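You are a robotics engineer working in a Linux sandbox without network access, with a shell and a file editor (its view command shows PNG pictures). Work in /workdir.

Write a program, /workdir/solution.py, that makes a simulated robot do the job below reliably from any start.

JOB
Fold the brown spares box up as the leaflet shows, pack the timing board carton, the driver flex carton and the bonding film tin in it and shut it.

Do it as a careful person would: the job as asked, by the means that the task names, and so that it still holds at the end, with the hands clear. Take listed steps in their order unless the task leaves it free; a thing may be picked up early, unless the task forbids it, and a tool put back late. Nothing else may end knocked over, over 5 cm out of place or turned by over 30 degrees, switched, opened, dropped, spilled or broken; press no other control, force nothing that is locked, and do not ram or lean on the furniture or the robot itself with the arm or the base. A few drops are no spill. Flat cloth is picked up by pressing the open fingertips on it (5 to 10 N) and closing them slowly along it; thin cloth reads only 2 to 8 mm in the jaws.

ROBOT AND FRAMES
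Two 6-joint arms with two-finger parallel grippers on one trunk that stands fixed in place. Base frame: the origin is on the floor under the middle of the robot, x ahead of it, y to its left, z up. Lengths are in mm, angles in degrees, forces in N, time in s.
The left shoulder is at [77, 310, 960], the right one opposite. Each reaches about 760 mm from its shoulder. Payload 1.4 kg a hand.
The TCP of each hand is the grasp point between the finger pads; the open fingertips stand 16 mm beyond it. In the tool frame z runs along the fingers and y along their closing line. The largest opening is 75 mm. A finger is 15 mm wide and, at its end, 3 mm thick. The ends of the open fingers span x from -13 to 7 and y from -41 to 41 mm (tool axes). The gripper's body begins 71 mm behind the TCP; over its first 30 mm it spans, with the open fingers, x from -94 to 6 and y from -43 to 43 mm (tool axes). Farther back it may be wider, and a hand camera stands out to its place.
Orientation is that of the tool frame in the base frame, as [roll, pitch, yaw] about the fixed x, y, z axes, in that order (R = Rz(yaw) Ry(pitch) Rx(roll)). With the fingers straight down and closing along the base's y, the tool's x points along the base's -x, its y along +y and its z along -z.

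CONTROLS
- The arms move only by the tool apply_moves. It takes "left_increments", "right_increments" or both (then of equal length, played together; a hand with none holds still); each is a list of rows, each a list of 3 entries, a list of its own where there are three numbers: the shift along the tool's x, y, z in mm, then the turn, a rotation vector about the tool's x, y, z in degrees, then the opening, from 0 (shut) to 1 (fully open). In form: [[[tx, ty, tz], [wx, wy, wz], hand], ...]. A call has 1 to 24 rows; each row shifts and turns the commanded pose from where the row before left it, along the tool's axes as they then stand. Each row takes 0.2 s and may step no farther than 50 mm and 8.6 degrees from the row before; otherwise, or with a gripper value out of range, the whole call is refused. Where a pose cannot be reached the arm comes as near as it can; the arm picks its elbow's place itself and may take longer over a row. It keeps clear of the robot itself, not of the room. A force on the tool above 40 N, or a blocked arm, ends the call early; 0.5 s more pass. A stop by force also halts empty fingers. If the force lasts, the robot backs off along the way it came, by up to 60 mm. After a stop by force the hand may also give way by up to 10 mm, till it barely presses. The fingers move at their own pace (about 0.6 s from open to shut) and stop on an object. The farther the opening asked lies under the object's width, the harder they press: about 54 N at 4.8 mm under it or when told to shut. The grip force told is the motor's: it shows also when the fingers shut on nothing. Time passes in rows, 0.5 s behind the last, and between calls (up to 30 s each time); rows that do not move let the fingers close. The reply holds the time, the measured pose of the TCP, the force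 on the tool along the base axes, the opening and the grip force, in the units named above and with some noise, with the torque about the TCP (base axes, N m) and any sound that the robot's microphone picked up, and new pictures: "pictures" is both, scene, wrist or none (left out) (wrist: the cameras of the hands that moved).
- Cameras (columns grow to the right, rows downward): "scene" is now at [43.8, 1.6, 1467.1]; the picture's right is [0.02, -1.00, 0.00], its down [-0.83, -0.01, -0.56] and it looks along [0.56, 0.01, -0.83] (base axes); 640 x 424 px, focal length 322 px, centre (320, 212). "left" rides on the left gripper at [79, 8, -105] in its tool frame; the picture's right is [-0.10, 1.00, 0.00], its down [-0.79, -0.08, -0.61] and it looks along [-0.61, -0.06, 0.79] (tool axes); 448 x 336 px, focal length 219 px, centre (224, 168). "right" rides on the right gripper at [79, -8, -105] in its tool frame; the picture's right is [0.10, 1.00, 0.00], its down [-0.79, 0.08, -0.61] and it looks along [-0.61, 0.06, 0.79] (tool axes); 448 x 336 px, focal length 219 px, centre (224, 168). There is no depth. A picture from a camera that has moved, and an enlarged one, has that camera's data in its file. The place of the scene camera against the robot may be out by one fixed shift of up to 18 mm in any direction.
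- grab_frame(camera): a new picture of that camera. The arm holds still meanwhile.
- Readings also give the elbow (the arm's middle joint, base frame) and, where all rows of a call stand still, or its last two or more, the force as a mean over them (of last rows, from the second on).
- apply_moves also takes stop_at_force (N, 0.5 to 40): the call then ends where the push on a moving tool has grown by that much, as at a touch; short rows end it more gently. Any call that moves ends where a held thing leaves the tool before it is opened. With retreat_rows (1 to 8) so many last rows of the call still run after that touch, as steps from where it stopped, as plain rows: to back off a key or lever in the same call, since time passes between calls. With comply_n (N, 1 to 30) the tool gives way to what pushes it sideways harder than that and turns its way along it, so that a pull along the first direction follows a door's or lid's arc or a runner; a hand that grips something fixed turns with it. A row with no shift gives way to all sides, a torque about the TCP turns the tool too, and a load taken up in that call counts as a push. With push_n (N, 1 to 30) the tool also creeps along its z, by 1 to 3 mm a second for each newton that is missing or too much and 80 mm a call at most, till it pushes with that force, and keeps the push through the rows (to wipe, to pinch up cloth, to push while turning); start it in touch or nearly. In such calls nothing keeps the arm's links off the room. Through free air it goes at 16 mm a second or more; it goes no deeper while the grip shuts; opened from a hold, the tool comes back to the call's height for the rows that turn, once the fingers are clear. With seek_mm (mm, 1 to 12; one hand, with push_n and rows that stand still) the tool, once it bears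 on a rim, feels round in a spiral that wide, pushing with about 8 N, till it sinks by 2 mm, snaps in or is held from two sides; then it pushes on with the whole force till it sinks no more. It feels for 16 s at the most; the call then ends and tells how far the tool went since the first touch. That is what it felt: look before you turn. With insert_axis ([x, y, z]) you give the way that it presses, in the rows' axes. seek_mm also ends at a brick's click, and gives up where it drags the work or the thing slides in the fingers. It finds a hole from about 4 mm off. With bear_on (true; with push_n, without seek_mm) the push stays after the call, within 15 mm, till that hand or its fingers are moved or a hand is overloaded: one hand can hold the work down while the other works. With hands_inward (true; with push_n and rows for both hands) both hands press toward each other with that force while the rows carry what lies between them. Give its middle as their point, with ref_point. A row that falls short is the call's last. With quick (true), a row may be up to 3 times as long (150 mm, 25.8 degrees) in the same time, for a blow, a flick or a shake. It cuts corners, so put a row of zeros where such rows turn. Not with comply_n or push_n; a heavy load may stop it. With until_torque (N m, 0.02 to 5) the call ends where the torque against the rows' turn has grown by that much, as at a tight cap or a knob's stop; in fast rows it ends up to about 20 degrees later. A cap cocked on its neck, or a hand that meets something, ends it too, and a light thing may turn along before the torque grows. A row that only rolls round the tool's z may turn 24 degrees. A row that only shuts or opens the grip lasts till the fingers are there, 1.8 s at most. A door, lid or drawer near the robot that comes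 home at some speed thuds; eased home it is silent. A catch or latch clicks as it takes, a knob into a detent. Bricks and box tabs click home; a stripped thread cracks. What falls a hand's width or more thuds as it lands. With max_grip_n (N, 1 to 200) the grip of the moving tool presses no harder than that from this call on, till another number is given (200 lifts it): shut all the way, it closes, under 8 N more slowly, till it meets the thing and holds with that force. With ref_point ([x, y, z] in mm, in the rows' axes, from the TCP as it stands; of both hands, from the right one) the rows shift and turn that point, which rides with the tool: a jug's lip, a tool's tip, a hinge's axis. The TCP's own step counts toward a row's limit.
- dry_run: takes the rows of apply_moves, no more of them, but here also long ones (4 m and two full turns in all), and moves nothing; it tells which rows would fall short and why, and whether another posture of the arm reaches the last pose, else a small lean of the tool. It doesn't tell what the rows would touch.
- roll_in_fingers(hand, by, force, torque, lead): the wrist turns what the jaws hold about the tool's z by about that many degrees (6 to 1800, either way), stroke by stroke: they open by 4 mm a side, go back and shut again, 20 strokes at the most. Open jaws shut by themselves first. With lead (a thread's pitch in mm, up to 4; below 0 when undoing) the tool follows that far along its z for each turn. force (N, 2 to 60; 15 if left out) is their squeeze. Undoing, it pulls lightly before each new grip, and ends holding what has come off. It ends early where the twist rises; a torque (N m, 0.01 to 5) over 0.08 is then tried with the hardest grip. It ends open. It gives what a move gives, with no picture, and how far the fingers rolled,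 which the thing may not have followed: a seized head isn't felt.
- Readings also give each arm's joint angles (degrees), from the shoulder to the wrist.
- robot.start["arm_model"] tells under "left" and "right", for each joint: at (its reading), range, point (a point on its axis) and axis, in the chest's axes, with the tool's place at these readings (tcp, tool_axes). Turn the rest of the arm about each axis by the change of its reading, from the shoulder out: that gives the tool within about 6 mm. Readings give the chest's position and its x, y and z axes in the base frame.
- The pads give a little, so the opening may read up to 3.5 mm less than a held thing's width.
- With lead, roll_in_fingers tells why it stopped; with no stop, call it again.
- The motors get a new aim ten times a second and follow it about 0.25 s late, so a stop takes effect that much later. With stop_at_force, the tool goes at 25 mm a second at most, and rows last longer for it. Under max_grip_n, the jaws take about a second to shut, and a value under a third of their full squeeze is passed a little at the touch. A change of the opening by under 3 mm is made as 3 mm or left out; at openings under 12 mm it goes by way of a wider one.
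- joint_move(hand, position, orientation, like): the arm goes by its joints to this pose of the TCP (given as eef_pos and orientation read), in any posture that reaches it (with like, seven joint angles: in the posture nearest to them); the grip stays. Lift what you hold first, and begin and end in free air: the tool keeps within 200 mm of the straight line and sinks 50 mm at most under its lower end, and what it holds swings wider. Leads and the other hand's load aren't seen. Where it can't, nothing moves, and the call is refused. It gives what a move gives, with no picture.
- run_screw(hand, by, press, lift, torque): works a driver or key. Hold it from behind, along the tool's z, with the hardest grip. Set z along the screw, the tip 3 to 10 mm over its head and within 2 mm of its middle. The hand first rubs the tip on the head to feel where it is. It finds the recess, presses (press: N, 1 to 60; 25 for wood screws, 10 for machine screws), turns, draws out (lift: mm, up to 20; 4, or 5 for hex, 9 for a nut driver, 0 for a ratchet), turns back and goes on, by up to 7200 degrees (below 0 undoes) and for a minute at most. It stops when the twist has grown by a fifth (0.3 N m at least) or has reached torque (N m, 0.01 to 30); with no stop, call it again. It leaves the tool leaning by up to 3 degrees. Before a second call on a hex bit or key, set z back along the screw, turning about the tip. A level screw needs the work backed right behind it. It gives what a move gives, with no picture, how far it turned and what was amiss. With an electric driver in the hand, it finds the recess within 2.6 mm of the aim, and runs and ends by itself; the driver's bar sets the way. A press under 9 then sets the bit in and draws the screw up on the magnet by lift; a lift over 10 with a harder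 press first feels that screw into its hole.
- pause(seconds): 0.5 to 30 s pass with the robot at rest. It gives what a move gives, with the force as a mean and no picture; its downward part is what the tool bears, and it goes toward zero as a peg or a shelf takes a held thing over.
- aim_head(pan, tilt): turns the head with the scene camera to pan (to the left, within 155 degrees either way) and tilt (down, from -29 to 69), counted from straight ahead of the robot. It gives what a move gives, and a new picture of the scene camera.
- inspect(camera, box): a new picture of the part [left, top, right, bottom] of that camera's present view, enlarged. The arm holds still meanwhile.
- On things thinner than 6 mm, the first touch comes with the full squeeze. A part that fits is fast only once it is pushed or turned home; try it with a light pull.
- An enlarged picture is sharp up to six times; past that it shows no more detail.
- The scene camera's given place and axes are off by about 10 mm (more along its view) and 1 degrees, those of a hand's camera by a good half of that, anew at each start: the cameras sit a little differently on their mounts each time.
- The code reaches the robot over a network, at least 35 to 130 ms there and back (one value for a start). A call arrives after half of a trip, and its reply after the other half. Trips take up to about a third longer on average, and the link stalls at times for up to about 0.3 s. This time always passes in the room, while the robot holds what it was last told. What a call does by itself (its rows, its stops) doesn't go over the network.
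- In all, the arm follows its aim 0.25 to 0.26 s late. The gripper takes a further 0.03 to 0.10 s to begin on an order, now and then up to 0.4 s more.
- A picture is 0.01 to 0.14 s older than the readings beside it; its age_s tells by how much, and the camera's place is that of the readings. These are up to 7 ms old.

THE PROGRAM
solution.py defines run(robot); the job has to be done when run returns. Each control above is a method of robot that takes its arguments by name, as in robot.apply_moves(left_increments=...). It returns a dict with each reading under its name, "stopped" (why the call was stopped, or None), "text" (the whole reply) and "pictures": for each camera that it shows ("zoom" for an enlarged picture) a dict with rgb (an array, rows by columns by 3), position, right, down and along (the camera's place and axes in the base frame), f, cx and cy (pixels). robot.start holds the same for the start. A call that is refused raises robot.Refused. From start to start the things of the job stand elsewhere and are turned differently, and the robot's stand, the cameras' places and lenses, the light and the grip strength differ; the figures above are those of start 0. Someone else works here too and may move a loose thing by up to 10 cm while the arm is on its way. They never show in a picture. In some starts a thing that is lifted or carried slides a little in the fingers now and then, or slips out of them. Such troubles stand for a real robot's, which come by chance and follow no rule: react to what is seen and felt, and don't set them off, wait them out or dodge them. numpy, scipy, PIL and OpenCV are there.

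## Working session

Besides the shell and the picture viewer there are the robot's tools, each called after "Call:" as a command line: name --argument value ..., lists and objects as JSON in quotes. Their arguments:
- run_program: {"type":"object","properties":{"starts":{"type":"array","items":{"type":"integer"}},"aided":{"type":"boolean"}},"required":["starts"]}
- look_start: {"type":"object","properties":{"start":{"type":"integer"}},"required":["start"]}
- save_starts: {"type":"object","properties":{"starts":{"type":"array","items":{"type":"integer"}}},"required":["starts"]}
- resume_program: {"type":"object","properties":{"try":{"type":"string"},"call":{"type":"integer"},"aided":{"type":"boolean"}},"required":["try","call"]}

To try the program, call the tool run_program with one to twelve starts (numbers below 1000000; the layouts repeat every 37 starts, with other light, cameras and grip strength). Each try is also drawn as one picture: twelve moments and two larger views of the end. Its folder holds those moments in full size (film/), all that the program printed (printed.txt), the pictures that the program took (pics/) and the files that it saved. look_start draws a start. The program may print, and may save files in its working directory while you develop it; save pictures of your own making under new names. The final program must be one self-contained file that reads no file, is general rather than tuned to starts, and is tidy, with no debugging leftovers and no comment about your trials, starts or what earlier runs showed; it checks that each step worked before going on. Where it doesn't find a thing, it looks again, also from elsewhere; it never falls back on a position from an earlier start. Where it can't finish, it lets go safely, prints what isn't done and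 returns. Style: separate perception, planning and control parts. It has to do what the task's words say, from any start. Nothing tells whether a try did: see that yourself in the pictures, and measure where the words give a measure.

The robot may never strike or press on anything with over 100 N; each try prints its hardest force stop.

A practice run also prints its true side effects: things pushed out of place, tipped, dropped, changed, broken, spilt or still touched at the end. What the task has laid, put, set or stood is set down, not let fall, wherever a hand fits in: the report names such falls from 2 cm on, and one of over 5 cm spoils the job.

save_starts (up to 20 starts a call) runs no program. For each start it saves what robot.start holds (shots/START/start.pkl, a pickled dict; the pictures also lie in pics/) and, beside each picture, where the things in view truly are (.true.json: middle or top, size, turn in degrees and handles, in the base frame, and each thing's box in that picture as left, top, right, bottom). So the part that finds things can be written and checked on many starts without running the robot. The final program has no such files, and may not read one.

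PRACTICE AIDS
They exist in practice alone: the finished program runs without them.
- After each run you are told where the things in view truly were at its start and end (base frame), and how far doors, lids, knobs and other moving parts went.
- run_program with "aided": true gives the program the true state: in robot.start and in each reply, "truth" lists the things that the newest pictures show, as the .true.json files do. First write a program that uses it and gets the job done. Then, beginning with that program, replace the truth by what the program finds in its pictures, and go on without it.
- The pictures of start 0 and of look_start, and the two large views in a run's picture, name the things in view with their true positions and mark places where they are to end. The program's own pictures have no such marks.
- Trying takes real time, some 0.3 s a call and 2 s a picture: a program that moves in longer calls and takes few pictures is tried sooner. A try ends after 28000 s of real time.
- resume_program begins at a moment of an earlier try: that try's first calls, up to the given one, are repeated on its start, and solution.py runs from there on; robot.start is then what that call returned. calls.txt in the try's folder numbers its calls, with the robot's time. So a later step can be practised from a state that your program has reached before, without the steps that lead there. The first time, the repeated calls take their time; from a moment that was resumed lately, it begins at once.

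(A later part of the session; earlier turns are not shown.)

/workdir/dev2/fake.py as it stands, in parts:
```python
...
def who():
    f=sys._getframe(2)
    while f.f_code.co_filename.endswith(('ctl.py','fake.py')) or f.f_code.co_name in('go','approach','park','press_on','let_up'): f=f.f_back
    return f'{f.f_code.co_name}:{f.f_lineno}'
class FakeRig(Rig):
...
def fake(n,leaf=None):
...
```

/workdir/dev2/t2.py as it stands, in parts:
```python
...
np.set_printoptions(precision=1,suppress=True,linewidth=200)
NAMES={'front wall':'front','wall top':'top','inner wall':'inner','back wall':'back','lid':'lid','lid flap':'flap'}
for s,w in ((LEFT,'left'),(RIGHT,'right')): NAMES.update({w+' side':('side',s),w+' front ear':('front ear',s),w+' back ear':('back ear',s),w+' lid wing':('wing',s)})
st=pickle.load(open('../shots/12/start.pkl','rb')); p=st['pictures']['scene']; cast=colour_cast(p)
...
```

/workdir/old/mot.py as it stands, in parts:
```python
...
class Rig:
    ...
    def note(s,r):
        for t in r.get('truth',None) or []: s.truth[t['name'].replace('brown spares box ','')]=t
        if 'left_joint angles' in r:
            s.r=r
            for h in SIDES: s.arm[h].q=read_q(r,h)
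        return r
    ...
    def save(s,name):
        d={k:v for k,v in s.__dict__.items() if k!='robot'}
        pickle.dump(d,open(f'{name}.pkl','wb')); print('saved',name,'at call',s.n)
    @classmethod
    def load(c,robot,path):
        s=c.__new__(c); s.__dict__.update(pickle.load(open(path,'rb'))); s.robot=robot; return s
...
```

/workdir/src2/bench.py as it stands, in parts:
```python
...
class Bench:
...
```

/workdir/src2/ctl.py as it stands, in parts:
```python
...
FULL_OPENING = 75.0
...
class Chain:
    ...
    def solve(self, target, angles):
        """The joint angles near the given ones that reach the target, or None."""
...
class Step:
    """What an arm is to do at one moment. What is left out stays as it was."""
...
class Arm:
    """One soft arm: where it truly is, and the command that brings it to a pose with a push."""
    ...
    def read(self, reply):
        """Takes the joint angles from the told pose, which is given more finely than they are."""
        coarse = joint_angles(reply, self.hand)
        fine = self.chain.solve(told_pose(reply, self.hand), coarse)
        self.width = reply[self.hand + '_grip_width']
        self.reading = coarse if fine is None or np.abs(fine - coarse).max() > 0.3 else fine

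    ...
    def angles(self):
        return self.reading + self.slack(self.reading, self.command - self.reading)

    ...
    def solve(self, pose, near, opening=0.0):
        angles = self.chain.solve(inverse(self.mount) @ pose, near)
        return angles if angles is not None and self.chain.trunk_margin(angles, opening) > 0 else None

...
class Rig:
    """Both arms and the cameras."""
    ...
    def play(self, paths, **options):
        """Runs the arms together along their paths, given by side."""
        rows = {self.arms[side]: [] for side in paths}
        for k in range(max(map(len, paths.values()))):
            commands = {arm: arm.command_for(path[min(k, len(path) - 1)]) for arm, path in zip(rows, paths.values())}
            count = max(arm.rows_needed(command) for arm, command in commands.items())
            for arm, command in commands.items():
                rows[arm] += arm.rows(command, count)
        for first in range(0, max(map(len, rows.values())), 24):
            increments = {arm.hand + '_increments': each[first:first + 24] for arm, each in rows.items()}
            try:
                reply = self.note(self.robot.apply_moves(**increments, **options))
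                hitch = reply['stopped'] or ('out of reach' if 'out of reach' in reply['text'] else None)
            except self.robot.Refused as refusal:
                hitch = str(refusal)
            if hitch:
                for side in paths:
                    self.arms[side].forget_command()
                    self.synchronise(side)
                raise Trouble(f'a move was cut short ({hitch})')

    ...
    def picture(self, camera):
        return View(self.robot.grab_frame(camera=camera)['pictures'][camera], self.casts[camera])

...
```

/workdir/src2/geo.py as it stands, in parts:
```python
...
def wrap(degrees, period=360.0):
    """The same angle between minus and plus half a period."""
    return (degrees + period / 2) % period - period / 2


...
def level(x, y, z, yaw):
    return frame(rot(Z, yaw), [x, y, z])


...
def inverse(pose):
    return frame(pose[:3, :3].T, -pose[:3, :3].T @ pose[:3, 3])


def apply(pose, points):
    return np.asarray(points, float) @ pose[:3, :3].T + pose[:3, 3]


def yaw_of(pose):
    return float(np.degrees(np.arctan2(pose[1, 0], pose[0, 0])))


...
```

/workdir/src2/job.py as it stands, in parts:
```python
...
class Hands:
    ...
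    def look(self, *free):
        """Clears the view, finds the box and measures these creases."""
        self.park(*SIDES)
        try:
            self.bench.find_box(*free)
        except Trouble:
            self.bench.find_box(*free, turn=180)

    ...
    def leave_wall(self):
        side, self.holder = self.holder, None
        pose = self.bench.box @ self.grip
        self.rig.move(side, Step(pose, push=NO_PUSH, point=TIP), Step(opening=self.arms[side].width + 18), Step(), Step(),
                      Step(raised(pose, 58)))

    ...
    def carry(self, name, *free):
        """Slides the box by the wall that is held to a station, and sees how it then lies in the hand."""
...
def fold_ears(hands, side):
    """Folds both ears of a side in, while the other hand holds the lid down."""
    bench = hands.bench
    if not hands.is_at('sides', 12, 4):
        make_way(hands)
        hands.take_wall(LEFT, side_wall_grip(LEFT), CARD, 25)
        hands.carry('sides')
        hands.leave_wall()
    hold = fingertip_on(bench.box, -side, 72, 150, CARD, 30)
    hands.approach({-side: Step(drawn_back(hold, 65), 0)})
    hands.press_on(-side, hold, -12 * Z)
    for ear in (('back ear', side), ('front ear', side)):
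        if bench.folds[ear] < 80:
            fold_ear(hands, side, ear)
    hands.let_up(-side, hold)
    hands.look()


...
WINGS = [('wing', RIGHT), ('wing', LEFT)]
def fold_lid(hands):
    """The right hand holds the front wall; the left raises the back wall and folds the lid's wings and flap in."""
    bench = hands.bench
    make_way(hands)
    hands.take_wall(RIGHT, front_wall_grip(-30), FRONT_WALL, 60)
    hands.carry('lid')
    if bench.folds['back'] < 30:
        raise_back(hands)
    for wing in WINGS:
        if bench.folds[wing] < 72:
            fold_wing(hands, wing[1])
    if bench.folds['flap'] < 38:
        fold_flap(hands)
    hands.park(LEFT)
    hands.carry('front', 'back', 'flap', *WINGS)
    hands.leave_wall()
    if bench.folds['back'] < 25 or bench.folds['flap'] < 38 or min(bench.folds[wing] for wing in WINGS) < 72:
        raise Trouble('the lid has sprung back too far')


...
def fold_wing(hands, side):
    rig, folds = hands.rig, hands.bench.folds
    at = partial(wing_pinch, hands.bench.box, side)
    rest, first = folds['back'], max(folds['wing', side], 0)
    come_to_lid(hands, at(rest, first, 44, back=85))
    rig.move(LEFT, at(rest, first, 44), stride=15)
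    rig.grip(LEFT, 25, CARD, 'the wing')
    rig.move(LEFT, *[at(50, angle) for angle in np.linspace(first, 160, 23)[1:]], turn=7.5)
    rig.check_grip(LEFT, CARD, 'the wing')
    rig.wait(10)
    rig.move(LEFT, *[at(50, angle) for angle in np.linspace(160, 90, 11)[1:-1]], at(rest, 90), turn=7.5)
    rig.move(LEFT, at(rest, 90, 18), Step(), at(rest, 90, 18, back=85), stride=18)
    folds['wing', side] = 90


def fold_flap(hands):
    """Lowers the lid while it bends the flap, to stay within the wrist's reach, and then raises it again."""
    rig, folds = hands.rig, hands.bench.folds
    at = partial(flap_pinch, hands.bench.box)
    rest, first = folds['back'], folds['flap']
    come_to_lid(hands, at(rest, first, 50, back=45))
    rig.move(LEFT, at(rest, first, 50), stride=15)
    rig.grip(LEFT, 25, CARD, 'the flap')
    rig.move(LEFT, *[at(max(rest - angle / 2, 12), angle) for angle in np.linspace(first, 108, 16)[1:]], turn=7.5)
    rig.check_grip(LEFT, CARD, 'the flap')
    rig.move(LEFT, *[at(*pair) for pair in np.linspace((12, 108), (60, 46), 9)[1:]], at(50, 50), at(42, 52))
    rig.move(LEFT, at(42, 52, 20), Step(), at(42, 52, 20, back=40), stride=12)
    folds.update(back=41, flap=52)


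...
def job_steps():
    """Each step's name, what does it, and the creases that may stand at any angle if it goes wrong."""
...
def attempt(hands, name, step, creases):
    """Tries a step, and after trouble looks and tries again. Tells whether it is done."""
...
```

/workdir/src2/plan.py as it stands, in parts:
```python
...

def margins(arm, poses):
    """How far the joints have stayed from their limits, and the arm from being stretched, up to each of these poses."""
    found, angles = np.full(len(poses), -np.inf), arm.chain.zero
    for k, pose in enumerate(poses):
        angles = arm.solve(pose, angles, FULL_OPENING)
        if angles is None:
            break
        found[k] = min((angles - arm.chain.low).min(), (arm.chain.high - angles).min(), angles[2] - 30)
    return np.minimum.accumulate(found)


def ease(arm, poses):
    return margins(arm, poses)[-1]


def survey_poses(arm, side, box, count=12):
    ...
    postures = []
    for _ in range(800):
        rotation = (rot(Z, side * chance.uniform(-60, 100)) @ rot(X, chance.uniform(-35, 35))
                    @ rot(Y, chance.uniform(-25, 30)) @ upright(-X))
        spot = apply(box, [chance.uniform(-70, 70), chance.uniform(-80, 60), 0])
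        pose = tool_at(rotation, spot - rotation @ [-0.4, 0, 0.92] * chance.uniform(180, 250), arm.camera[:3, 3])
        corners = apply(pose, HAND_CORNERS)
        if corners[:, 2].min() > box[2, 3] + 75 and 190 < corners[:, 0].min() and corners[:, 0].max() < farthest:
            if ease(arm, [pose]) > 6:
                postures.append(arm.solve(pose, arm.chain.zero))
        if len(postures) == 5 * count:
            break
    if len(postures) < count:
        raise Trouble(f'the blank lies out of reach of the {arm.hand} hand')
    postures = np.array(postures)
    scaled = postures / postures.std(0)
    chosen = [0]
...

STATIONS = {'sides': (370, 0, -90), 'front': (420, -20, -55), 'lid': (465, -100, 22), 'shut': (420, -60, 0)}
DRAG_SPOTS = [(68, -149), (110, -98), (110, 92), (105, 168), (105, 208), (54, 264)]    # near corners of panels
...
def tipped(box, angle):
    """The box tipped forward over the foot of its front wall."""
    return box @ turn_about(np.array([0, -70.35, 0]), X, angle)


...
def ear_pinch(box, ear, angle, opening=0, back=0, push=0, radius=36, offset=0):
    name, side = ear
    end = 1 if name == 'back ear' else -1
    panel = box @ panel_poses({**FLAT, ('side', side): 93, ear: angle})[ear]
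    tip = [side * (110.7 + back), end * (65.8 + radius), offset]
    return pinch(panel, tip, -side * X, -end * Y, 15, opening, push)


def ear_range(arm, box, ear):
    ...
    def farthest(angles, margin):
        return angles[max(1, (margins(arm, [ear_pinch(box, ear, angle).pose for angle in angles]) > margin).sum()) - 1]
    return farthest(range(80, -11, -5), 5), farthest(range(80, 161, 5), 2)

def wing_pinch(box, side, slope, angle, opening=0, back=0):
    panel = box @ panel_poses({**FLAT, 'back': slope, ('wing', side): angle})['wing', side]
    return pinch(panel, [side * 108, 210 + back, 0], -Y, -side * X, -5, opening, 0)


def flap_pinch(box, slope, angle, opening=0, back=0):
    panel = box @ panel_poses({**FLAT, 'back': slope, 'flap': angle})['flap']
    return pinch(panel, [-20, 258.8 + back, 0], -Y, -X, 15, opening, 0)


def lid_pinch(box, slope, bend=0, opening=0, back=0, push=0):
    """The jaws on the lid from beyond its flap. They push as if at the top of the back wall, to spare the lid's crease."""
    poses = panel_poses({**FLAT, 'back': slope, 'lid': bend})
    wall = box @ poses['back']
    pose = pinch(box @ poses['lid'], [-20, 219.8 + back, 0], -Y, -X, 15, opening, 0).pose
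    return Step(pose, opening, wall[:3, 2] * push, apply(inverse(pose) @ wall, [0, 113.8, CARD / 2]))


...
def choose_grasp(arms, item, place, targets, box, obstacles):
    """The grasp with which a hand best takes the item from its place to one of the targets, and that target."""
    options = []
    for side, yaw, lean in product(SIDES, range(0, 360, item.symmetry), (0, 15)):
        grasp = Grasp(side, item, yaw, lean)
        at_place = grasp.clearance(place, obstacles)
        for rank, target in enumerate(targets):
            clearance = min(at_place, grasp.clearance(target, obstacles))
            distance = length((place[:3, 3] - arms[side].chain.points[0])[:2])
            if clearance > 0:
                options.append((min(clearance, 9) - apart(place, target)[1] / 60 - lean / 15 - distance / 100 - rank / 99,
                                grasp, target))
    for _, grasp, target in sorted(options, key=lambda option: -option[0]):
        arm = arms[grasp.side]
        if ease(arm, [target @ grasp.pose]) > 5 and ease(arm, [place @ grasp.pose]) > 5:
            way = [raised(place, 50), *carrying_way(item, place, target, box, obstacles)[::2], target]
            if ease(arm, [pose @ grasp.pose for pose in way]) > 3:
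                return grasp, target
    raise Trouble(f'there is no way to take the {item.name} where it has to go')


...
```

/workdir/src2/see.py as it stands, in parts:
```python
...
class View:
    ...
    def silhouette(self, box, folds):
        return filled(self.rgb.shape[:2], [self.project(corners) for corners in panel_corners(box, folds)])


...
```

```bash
                a.reading=a.command-(a.lead+a.trim+a.chain.torques(st.angles,st.point,st.push)/STIFFNESS)
                a.width=max(float(st.opening),self.held.get(side,0))
                if st.opening>self.held.get(side,0)+5: self.held[side]=0
                for q in (a.command,a.reading):
                    m=np.minimum(q-a.chain.low,a.chain.high-q); self.low('joint',round(m.min(),1),a.hand[0]+str(m.argmin())); self.low('elbow',round(q[2]),a.hand[0])
                    self.low('trunk',round(a.chain.trunk_margin(q,st.opening)),a.hand[0])
                self.low('table',apply(a.aim,cuboid((-94,6),(-43,43),(-71,-101)).tolist()+CAMERA_ARM.tolist())[:,2].min()-740,a.hand[0])
                if self.bench.room: self.low('leaf',self.bench.room.short_of_leaflet(np.vstack(a.solids()[2:])).min(),a.hand[0])
            L,R=self.arms[LEFT],self.arms[RIGHT]
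            if length(L.aim[:3,3]-R.aim[:3,3])<350: self.low('gap',*min(gap(self.arms,L.command,R.command),gap(self.arms,L.reading,R.reading)))
            self.clock+=.2*n
        self.clock+=.7; self.clicks+=1
    def low(self,k,v,w):
        if k not in self.worst or v<self.worst[k][0]: self.worst[k]=(v,w,who())
    def settle(self,*a,**k): pass
    def wait(self,s): self.clock+=s
    def synchronise(self,s): pass
    def grip(self,side,f,t,w): self.held[side]=t; self.move(side,Step(opening=0))
    def check_grip(self,*a): pass
    def hand_view(self,s): return None
    def report(self,tag):
        lim=dict(joint=6,elbow=38,trunk=15,table=25,gap=12,leaf=30)
        print(f'{tag[:22]:22s} t={self.clock:.0f}',' '.join(f'{k}={float(v):.0f}:{w}@{c}'.replace(', ',',') for k,(v,w,c) in sorted(self.worst.items()) if v<lim[k])); self.worst={}
class FakeBench(Bench):
    def find_box(s,*a,**k): pass
    def box_has_moved(s): return False
    def find_item(s,i): return True
    def spot_item(s,*a): return True
class R:
    def __init__(s,st): s.start=st
LEAF={}
def fake(n,leaf=None):
    st=pickle.load(open(f'/workdir/shots/{n}/start.pkl','rb')); h=Hands(R(st)); g=h.rig; g.__class__=FakeRig; g.worst={}; g.held={}; b=g.bench=h.bench; b.__class__=FakeBench
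    T=json.load(open(glob.glob(f'/workdir/shots/{n}/pics/*scene.true.json')[0])); T=T if isinstance(T,list) else T['things']; T={t['name']:t for t in T}
    P=lambda t:level(*t['centre'][:2],740,t['yaw'])
    b.box=P(T['brown spares box']); b.items={i:P(T[i.name]) for i in ITEMS}
    p=st['pictures']['scene']; b.room=Room(View(p,colour_cast(p)),740); e=b.room.edge
    x=leaf or (e+515 if e>160 else 630); b.room.leaflet=np.array([[x,-200],[x,200.]])
    job.item_candidates=lambda v,i,t:[b.items[i][:3,3]]
    h.go({s:Step(parking_pose(s,740)) for s in SIDES}); g.worst={}; g.clock=0
    return h
if __name__=='__main__':
    first,last=int(sys.argv[1]),int(sys.argv[2])
    for n in map(int,sys.argv[3:]):
        h=fake(n); print('== start',n,h.bench.room.edge,h.bench.room.leaflet[0,0])
        for name,step,_ in job_steps()[first:last]:
            t=time.time()
            try: step(h)
            except Trouble as e: print('  TROUBLE',name,e); import traceback; print([f'{f.name}:{f.lineno}' for f in traceback.extract_tb(e.__traceback__)]); break
            h.rig.report(name)
E
cd ../dev2; time python3 fake.py 4 99 12
```

```text
Traceback (most recent call last):
  File "/workdir/dev2/fake.py", line 69, in <module>
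    h=fake(n); print('== start',n,h.bench.room.edge,h.bench.room.leaflet[0,0])
  File "/workdir/dev2/fake.py", line 64, in fake
    h.go({s:Step(parking_pose(s,740)) for s in SIDES}); g.worst={}; g.clock=0
    ~~~~^^^^^^^^^^^^^^^^^^^^^^^^^^^^^^^^^^^^^^^^^^^^^^
  File "/workdir/src2/job.py", line 21, in go
    self.rig.play({side: transit(self.arms[side], step, obstacles) for side, step in steps.items()})
    ~~~~~~~~~~~~~^^^^^^^^^^^^^^^^^^^^^^^^^^^^^^^^^^^^^^^^^^^^^^^^^^^^^^^^^^^^^^^^^^^^^^^^^^^^^^^^^^^
  File "/workdir/dev2/fake.py", line 29, in play
    m=np.minimum(q-a.chain.low,a.chain.high-q); self.low('joint',round(m.min(),1),a.hand[0]+str(m.argmin())); self.low('elbow',round(q[2]),a.hand[0])
                                                ~~~~~~~~^^^^^^^^^^^^^^^^^^^^^^^^^^^^^^^^^^^^^^^^^^^^^^^^^^^^
  File "/workdir/dev2/fake.py", line 38, in low
    if k not in self.worst or v<self.worst[k][0]: self.worst[k]=(v,w,who())
                                                                     ~~~^^
  File "/workdir/dev2/fake.py", line 17, in who
    while f.f_code.co_filename.endswith(('ctl.py','fake.py')) or f.f_code.co_name in('go','approach','park','press_on','let_up'): f=f.f_back
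          ^^^^^^^^
AttributeError: 'NoneType' object has no attribute 'f_code'

real	0m1.108s
user	0m0.984s
sys	0m0.128s
```

```bash
cd /workdir/dev2; sed -i "s/    while f.f_code.co_filename.endswith(('ctl.py','fake.py')) or f.f_code.co_name in('go','approach','park','press_on','let_up'): f=f.f_back/    while f.f_back and (f.f_code.co_filename.endswith(('ctl.py','fake.py')) or f.f_code.co_name in('go','approach','park','press_on','let_up')): f=f.f_back/" fake.py; time python3 fake.py 4 99 12
```

```text
== start 12 250.0 765.0
draw the blank into pl t=34 
fold the left side up  t=70 
fold the right side up t=107 
set the sides upright  t=139 
fold the right ears in t=215 joint=2:r5@fold_ear:265
fold the left ears in  t=292 joint=2:l5@fold_ear:265
roll the front wall    t=352 
  TROUBLE fold the back wall and the lid the left hand cannot reach [383.  40. 912.]
['<module>:72', 'fold_lid:397', 'fold_flap:454', 'move:305', 'line:193']
real	0m11.078s
user	0m11.186s
sys	0m0.071s
```

```bash
cd /workdir/dev2; cat > t4.py <<'E'
from fake import *
h=fake(12); a=h.arms[LEFT]
for C in ((465,-100,22),(465,-120,26),(450,-130,28)):
    box=level(C[0],C[1],740,C[2]); print(C)
    print('flap   ',list(range(0,121,15)))
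    for s in (10,20,30,40,45,50,55,60): print(s,[int(max(-9,ease(a,[flap_pinch(box,s,p).pose]))) for p in range(0,121,15)], 'out',int(max(-9,ease(a,[flap_pinch(box,s,52,back=40).pose]))),
        'wing',[int(max(-9,ease(a,[wing_pinch(box,w,s,p,back=b).pose for p,b in ((0,85),(0,0),(40,0),(90,0),(130,0),(160,0),(90,85))]))) for w in SIDES])
    print('lid',[int(max(-9,ease(a,[lid_pinch(box,s,-max(0,s-78)/2).pose]))) for s in range(30,91,10)], int(ease(a,[lid_pinch(tipped(box,27),0,back=80).pose])))
E
python3 t4.py
```

```text
(465, -100, 22)
flap    [0, 15, 30, 45, 60, 75, 90, 105, 120]
10 [-9, 7, 18, 27, 39, 54, 43, 22, -9] out 32 wing [-9, -9]
20 [2, 17, 26, 38, 53, 43, 23, 0, -9] out 47 wing [-9, 18]
30 [16, 26, 39, 54, 43, 23, 1, -9, -9] out 44 wing [-9, 18]
40 [26, 39, 55, 42, 22, 0, -9, -9, -9] out 25 wing [-9, 16]
45 [33, 47, 52, 32, 11, -9, -9, -9, -9] out 14 wing [-9, 15]
50 [40, 56, 43, 22, -9, -9, -9, -9, -9] out 1 wing [15, 15]
55 [49, 53, 33, 10, -9, -9, -9, -9, -9] out -9 wing [16, 16]
60 [58, 44, 22, -9, -9, -9, -9, -9, -9] out -9 wing [16, 16]
lid [21, 29, 41, 57, 54, 36, 24] 18
(465, -120, 26)
flap    [0, 15, 30, 45, 60, 75, 90, 105, 120]
10 [-9, -9, 14, 24, 39, 56, 39, 17, -9] out 30 wing [-9, -9]
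20 [-9, 12, 23, 37, 54, 40, 18, -9, -9] out 47 wing [-9, 13]
30 [12, 23, 37, 54, 40, 18, -9, -9, -9] out 43 wing [-9, 26]
40 [23, 38, 54, 40, 18, -9, -9, -9, -9] out 21 wing [-9, 24]
45 [31, 47, 51, 29, 6, -9, -9, -9, -9] out 9 wing [-9, 23]
50 [39, 53, 41, 18, -9, -9, -9, -9, -9] out -9 wing [-9, 23]
55 [48, 52, 30, 5, -9, -9, -9, -9, -9] out -9 wing [25, 23]
60 [51, 43, 19, -9, -9, -9, -9, -9, -9] out -9 wing [25, 24]
lid [18, 27, 41, 50, 49, 33, 19] 12
(450, -130, 28)
flap    [0, 15, 30, 45, 60, 75, 90, 105, 120]
10 [-9, -9, -9, 21, 36, 49, 38, 15, -9] out 27 wing [-9, -9]
20 [-9, -9, 19, 35, 49, 39, 17, -9, -9] out 45 wing [-9, 6]
30 [8, 19, 35, 49, 39, 17, -9, -9, -9] out 42 wing [-9, 24]
40 [20, 35, 48, 39, 17, -9, -9, -9, -9] out 20 wing [-9, 29]
45 [28, 45, 47, 28, 5, -9, -9, -9, -9] out 8 wing [-9, 28]
50 [37, 47, 40, 17, -9, -9, -9, -9, -9] out -9 wing [-9, 28]
55 [46, 46, 29, 4, -9, -9, -9, -9, -9] out -9 wing [31, 28]
60 [46, 42, 18, -9, -9, -9, -9, -9, -9] out -9 wing [31, 28]
lid [14, 24, 39, 45, 44, 32, 18] 7
```

```bash
cd /workdir/dev2; cat > t4.py <<'E'
from fake import *
h=fake(12); a=h.arms[LEFT]
for C in ((465,-100,22),(475,-105,22)):
    box=level(C[0],C[1],740,C[2]); print(C)
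    for s in (35,40,45,48,50,52): print(s,[[int(max(-9,ease(a,[wing_pinch(box,w,s,p,back=b).pose]))) for p,b in ((0,85),(0,0),(40,0),(90,0),(130,0),(160,0),(90,85))] for w in SIDES])
E
python3 t4.py
```

```text
(465, -100, 22)
35 [[-9, -9, 19, 33, 38, 37, 28], [34, 37, 43, 50, 44, 16, 46]]
40 [[7, -9, 26, 40, 45, 43, 37], [39, 42, 47, 55, 44, 16, 51]]
45 [[14, -9, 34, 48, 52, 49, 46], [44, 47, 52, 60, 44, 15, 51]]
48 [[15, -9, 39, 54, 57, 53, 52], [41, 50, 47, 58, 44, 15, 46]]
50 [[15, 18, 43, 57, 60, 56, 55], [38, 50, 44, 55, 44, 15, 42]]
52 [[15, 18, 46, 61, 64, 59, 52], [35, 47, 40, 51, 44, 15, 39]]
(475, -105, 22)
35 [[-9, -9, 21, 35, 41, 40, 30], [34, 37, 43, 51, 45, 17, 46]]
40 [[9, -9, 29, 43, 47, 46, 39], [39, 42, 48, 55, 44, 16, 51]]
45 [[13, 17, 37, 51, 55, 52, 49], [45, 47, 48, 60, 44, 15, 50]]
48 [[14, 17, 42, 56, 60, 56, 55], [40, 48, 43, 57, 44, 15, 45]]
50 [[14, 17, 45, 60, 63, 59, 55], [37, 45, 39, 53, 44, 15, 41]]
52 [[14, 17, 49, 64, 65, 62, 52], [34, 42, 35, 48, 44, 15, 38]]
```

```bash
cd /workdir/src2; python3 - <<'E'
def sub(f,a,b):
    s=open(f).read(); assert s.count(a)==1,(f,a); open(f,'w').write(s.replace(a,b))
sub('plan.py',"'lid': (465, -100, 22)","'lid': (478, -105, 22)")
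sub('job.py',"rest, first = folds['back'], max(folds['wing', side], 0)","rest, first = max(folds['back'], 42), max(folds['wing', side], 0)")
sub('job.py',"np.linspace((12, 108), (60, 46), 9)[1:]], at(50, 50), at(42, 52))","np.linspace((12, 108), (55, 44), 9)[1:]], at(46, 48), at(38, 52))")
sub('job.py',"at(42, 52, 20), Step(), at(42, 52, 20, back=40)","at(38, 52, 20), Step(), at(38, 52, 20, back=40)")
sub('job.py',"folds.update(back=41, flap=52)","folds.update(back=37, flap=52)")
E
cd ../dev2;  time python3 fake.py 4 99 12 0 2 7
```

```text
== start 12 250.0 765.0
draw the blank into pl t=34 
fold the left side up  t=70 
fold the right side up t=107 
set the sides upright  t=139 
fold the right ears in t=215 joint=2:r5@fold_ear:265
fold the left ears in  t=292 joint=2:l5@fold_ear:265
roll the front wall    t=352 
fold the back wall and t=467 
pack the timing board  t=494 gap=-34:(5,5)@set_down:559
pack the driver flex c t=517 
pack the bonding film  t=539 
shut the box           t=593 
== start 0 294.0 809.0
draw the blank into pl t=38 elbow=28:r@drag:152
fold the left side up  t=75 
fold the right side up t=111 
set the sides upright  t=144 
fold the right ears in t=220 joint=2:r5@fold_ear:265
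fold the left ears in  t=297 joint=2:l5@fold_ear:265
roll the front wall    t=356 
fold the back wall and t=471 
pack the timing board  t=499 gap=-34:(5,5)@set_down:559
pack the driver flex c t=523 
pack the bonding film  t=546 elbow=34:r@pick:537
shut the box           t=600 
== start 2 158.0 630.0
draw the blank into pl t=79 
fold the left side up  t=112 
fold the right side up t=147 
set the sides upright  t=179 
  TROUBLE fold the right ears in the right hand cannot reach [  -7. -151.  820.]
['<module>:72', 'fold_ears:249', 'fold_ear:260', 'go:21', 'transit:62', '<genexpr>:62', 'posture_above:57']
== start 7 158.0 630.0
draw the blank into pl t=124 leaf=15:r@look:39 trunk=-3:l@drag:160
fold the left side up  t=157 
fold the right side up t=190 
set the sides upright  t=222 
  TROUBLE fold the right ears in the right hand cannot reach [  -6. -155.  820.]
['<module>:72', 'fold_ears:249', 'fold_ear:260', 'go:21', 'transit:62', '<genexpr>:62', 'posture_above:57']
real	0m42.483s
user	0m42.258s
sys	0m0.099s
```

```bash
cd /workdir/src2; python3 - <<'E'
def sub(f,a,b):
    s=open(f).read(); assert s.count(a)==1,(f,a); open(f,'w').write(s.replace(a,b))
sub('plan.py',"def margins(arm, poses):","def margins(arm, poses, opening=0.0):")
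sub('plan.py',"angles = arm.solve(pose, angles, FULL_OPENING)","angles = arm.solve(pose, angles, opening)")
sub('plan.py',"""def ease(arm, poses):
    return margins(arm, poses)[-1]""","""def ease(arm, poses, opening=0.0):
    return margins(arm, poses, opening)[-1]""")
sub('plan.py',"if ease(arm, [pose]) > 6:","if ease(arm, [pose], FULL_OPENING) > 6:")
sub('plan.py',"""if ease(arm, [target @ grasp.pose]) > 5 and ease(arm, [place @ grasp.pose]) > 5:""","""if all(ease(arm, [pose @ grasp.pose], FULL_OPENING) > 5 for pose in (place, target)):""")
sub('plan.py',"for pose in way]) > 3:","for pose in way], FULL_OPENING) > 3:")
sub('plan.py',"""        return angles[max(1, (margins(arm, [ear_pinch(box, ear, angle).pose for angle in angles]) > margin).sum()) - 1]
""","""        reached = (margins(arm, [ear_pinch(box, ear, angle).pose for angle in angles], 46) > margin).sum()
        return angles[max(reached, 1) - 1]
""")
sub('job.py',"""    hands.carry('front', 'back', 'flap', *WINGS)
    hands.leave_wall()
""","""    hands.carry('front', 'back')
    hands.leave_wall()
    hands.look('back', 'flap', *WINGS)
""")
E
cat > ../dev2/h.py <<'E'
"""Dev harness: logs truth, saves state after each step, resumes from a saved state."""
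import sys,pickle,time,os; sys.path.insert(0,'/workdir/src2'); sys.dont_write_bytecode=True
import job,bench,ctl; from job import *
np.set_printoptions(precision=1,suppress=True,linewidth=200)
NAMES={'front wall':'front','wall top':'top','inner wall':'inner','back wall':'back','lid':'lid','lid flap':'flap'}
for s_,w_ in ((LEFT,'left'),(RIGHT,'right')): NAMES.update({w_+' side':('side',s_),w_+' front ear':('front ear',s_),w_+' back ear':('back ear',s_),w_+' lid wing':('wing',s_)})
def short(n): return n if isinstance(n,str) else 'LR'[n[1]>0]+''.join(w[0] for w in n[0].split())
def who(depth=2):
    f=sys._getframe(depth)
    while f.f_back and (f.f_code.co_filename.endswith(('ctl.py','h.py','bench.py')) and not f.f_code.co_filename.endswith('job.py') or f.f_code.co_name in('go','approach','park','press_on','let_up','look')): f=f.f_back
    return f'{f.f_code.co_name}:{f.f_lineno}'
def log(*a):
    with open('log.txt','a') as f: print(*a,file=f)
class Spy:
    def __init__(s,robot,n=0,truth=None):
        s.robot=robot; s.start=robot.start; s.n=n; s.truth=truth or {}; s.Refused=robot.Refused; s.see(robot.start)
    def see(s,r):
        for t in r.get('truth',None) or []: s.truth[t['name'].replace('brown spares box ','')]=t
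        return r
    def __getattr__(s,name):
        def f(*a,**k):
            s.n+=1; r=s.see(getattr(s.robot,name)(*a,**k))
            if r.get('stopped'): print('  !!',s.n,who(),r['stopped'])
            if 'left_joint angles' in r and name!='grab_frame':
                line=f"{s.n} {who()} t={r['clock']:.0f} {ang()} {tbox()} {r.get('heard') or ''}"
                for side,arm in H.arms.items():
                    if arm.hand+'_increments' in k:
                        q=arm.reading; arm.read(r); B=inverse(H.bench.box)
                        line+=f" |{arm.hand[0]} {apply(B@arm.pose,arm.goal.point).round()} miss{(B[:3,:3]@arm.miss).round()} F{(-B[:3,:3]@np.array(r[arm.hand+'_contact_force'])).round()} w{arm.width}"
                log(line.replace('. ',' ').replace('.]',']').replace('  ',' ').replace('  ',' ').replace('[ ','['))
                with open('text.txt','a') as f: f.write(f"--- {s.n}\n"+r['text'][:r['text'].find('truth')]+'\n')
            return r
        return f
_L={}
def tfolds(): return {NAMES[k]:t['now'] for k,t in H.rig.robot.truth.items() if k in NAMES and 'now' in t}
def ang(full=False):
    F=tfolds(); out=' '.join(f'{short(k)}={v:.0f}' for k,v in F.items() if (abs(v)>1.5 if full else abs(v-_L.get(k,0))>1.5))
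    _L.update({k:v for k,v in F.items() if full or abs(v-_L.get(k,0))>1.5}); return out
def tbox():
    t=H.rig.robot.truth.get('brown spares box'); return '' if t is None else '(%d,%d,%d%s)'%(*t['centre'][:2],t['yaw'],',tilt %d'%t['tilt'] if t['tilt'] else '')
def hook():
    fb,lb,cv=Bench.find_box,bench.locate_box,Rig.close_view; last={}
    def locate(view,box,folds,free):
        r=lb(view,box,folds,free); last['share']=r[2]; n=H.rig.robot.n
        im=view.rgb.copy(); im[view.hidden>0]//=2; c,_=cv2.findContours(np.uint8(view.silhouette(r[0],r[1])),cv2.RETR_LIST,cv2.CHAIN_APPROX_NONE); cv2.drawContours(im,c,-1,(0,255,255),1)
        cv2.imwrite(f'fit_{n:03d}.jpg',im[...,::-1]); pickle.dump((view.rgb,view.pose,view.focal,view.centre,view.hidden>0,H.rig.casts['scene'],box,folds,free,tfolds()),open(f'fit_{n:03d}.pkl','wb')); return r
    def find_box(s,*free,**k):
        try: fb(s,*free,**k)
        finally:
            t=H.rig.robot.truth.get('brown spares box'); F=tfolds()
            log(f"  LOOK {H.rig.robot.n} {who()} share {last.get('share',0):.2f}",*( [s.box[:2,3]-t['centre'][:2],'%.1f'%wrap(yaw_of(s.box)-t['yaw'])] if t else []),*[f'{short(n)} {s.folds[n]:.0f}/{F.get(n,0):.0f}' for n in free])
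    bench.locate_box=locate; Bench.find_box=find_box
    si=Bench.spot_item
    def spot(s,view,item,near):
        ok=si(s,view,item,near); t=H.rig.robot.truth.get(item.name); n=H.rig.robot.n
        pickle.dump((view.rgb,view.pose,view.focal,view.centre,view.colours.astype('f2'),item.name,near),open(f'item_{n:03d}.pkl','wb'))
        log(f"  ITEM {n} {who()} {item.name}",ok,*([s.items[item][:2,3]-t['centre'][:2],'%.1f'%wrap(yaw_of(s.items[item])-t['yaw'],item.symmetry),'z',t['centre'][2],t['tilt']] if t and ok else [])); return ok
    Bench.spot_item=spot
    ca=Arm.calibrate
    def cal(s,x):
        r=ca(s,x); log('  CAL',s.hand,len(x),'%.2f'%r,s.offsets,apply(s.mount,s.chain.points[0])-s.chain.points[0]); return r
    Arm.calibrate=cal
def save(name):
    sp=H.rig.robot; H.rig.robot=None; items=H.bench.items; H.bench.items={ITEMS.index(i):p for i,p in items.items()}
    pickle.dump((H,sp.n,sp.truth),open(f'{name}.pkl','wb')); H.rig.robot=sp; H.bench.items=items
def begin(robot,path=None):
    global H
    if path is None: H=Hands(Spy(robot))
    else:
        H,n,truth=pickle.load(open(f'/workdir/runs/{path}.pkl','rb')); H.rig.robot=Spy(robot,n,truth); H.bench.items={ITEMS[i]:p for i,p in H.bench.items.items()}
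    hook(); return H
def steps(which,quiet=()):
    for k in which:
        name,step,creases=job_steps()[k]; ok=attempt(H,name,step,creases); save(f's{k}')
        line=f'{k} {name[:20]} {"" if ok else "FAILED "}call {H.rig.robot.n} t={H.rig.clock:.0f} {tbox()} {ang(True)}'; log('STEP',line)
        if k not in quiet or not ok: print(line)
        if not ok: return False
    return True
E
cat > ../use.sh <<'E'
#!/bin/bash
# use.sh 'python statements with robot in scope'
cat > /workdir/solution.py <<EOT
import sys
sys.path.insert(0,'/workdir/dev2'); sys.dont_write_bytecode=True
import h
from h import *
def run(robot):
    $1
EOT
E
cd ..; ./use.sh 'H=begin(robot); steps([0],[0]); r=Room(H.rig.head,H.bench.table); t=H.rig.robot.truth["brown spares box"]; d=H.bench.box[:3,3]-t["centre"]; L=r.leaflet; print(d,"edge",round(r.edge-d[0]),"leaf",np.interp([-200,-100,0,100,200],L[:,1],L[:,0])-d[0],L[[0,-2],1]); make=[find_item(H,i) for i in ITEMS]; print([(H.bench.items[i][:2,3]-H.rig.robot.truth[i.name]["centre"][:2]-d[:2]) for i in ITEMS])'
```

```text
(no output)
```

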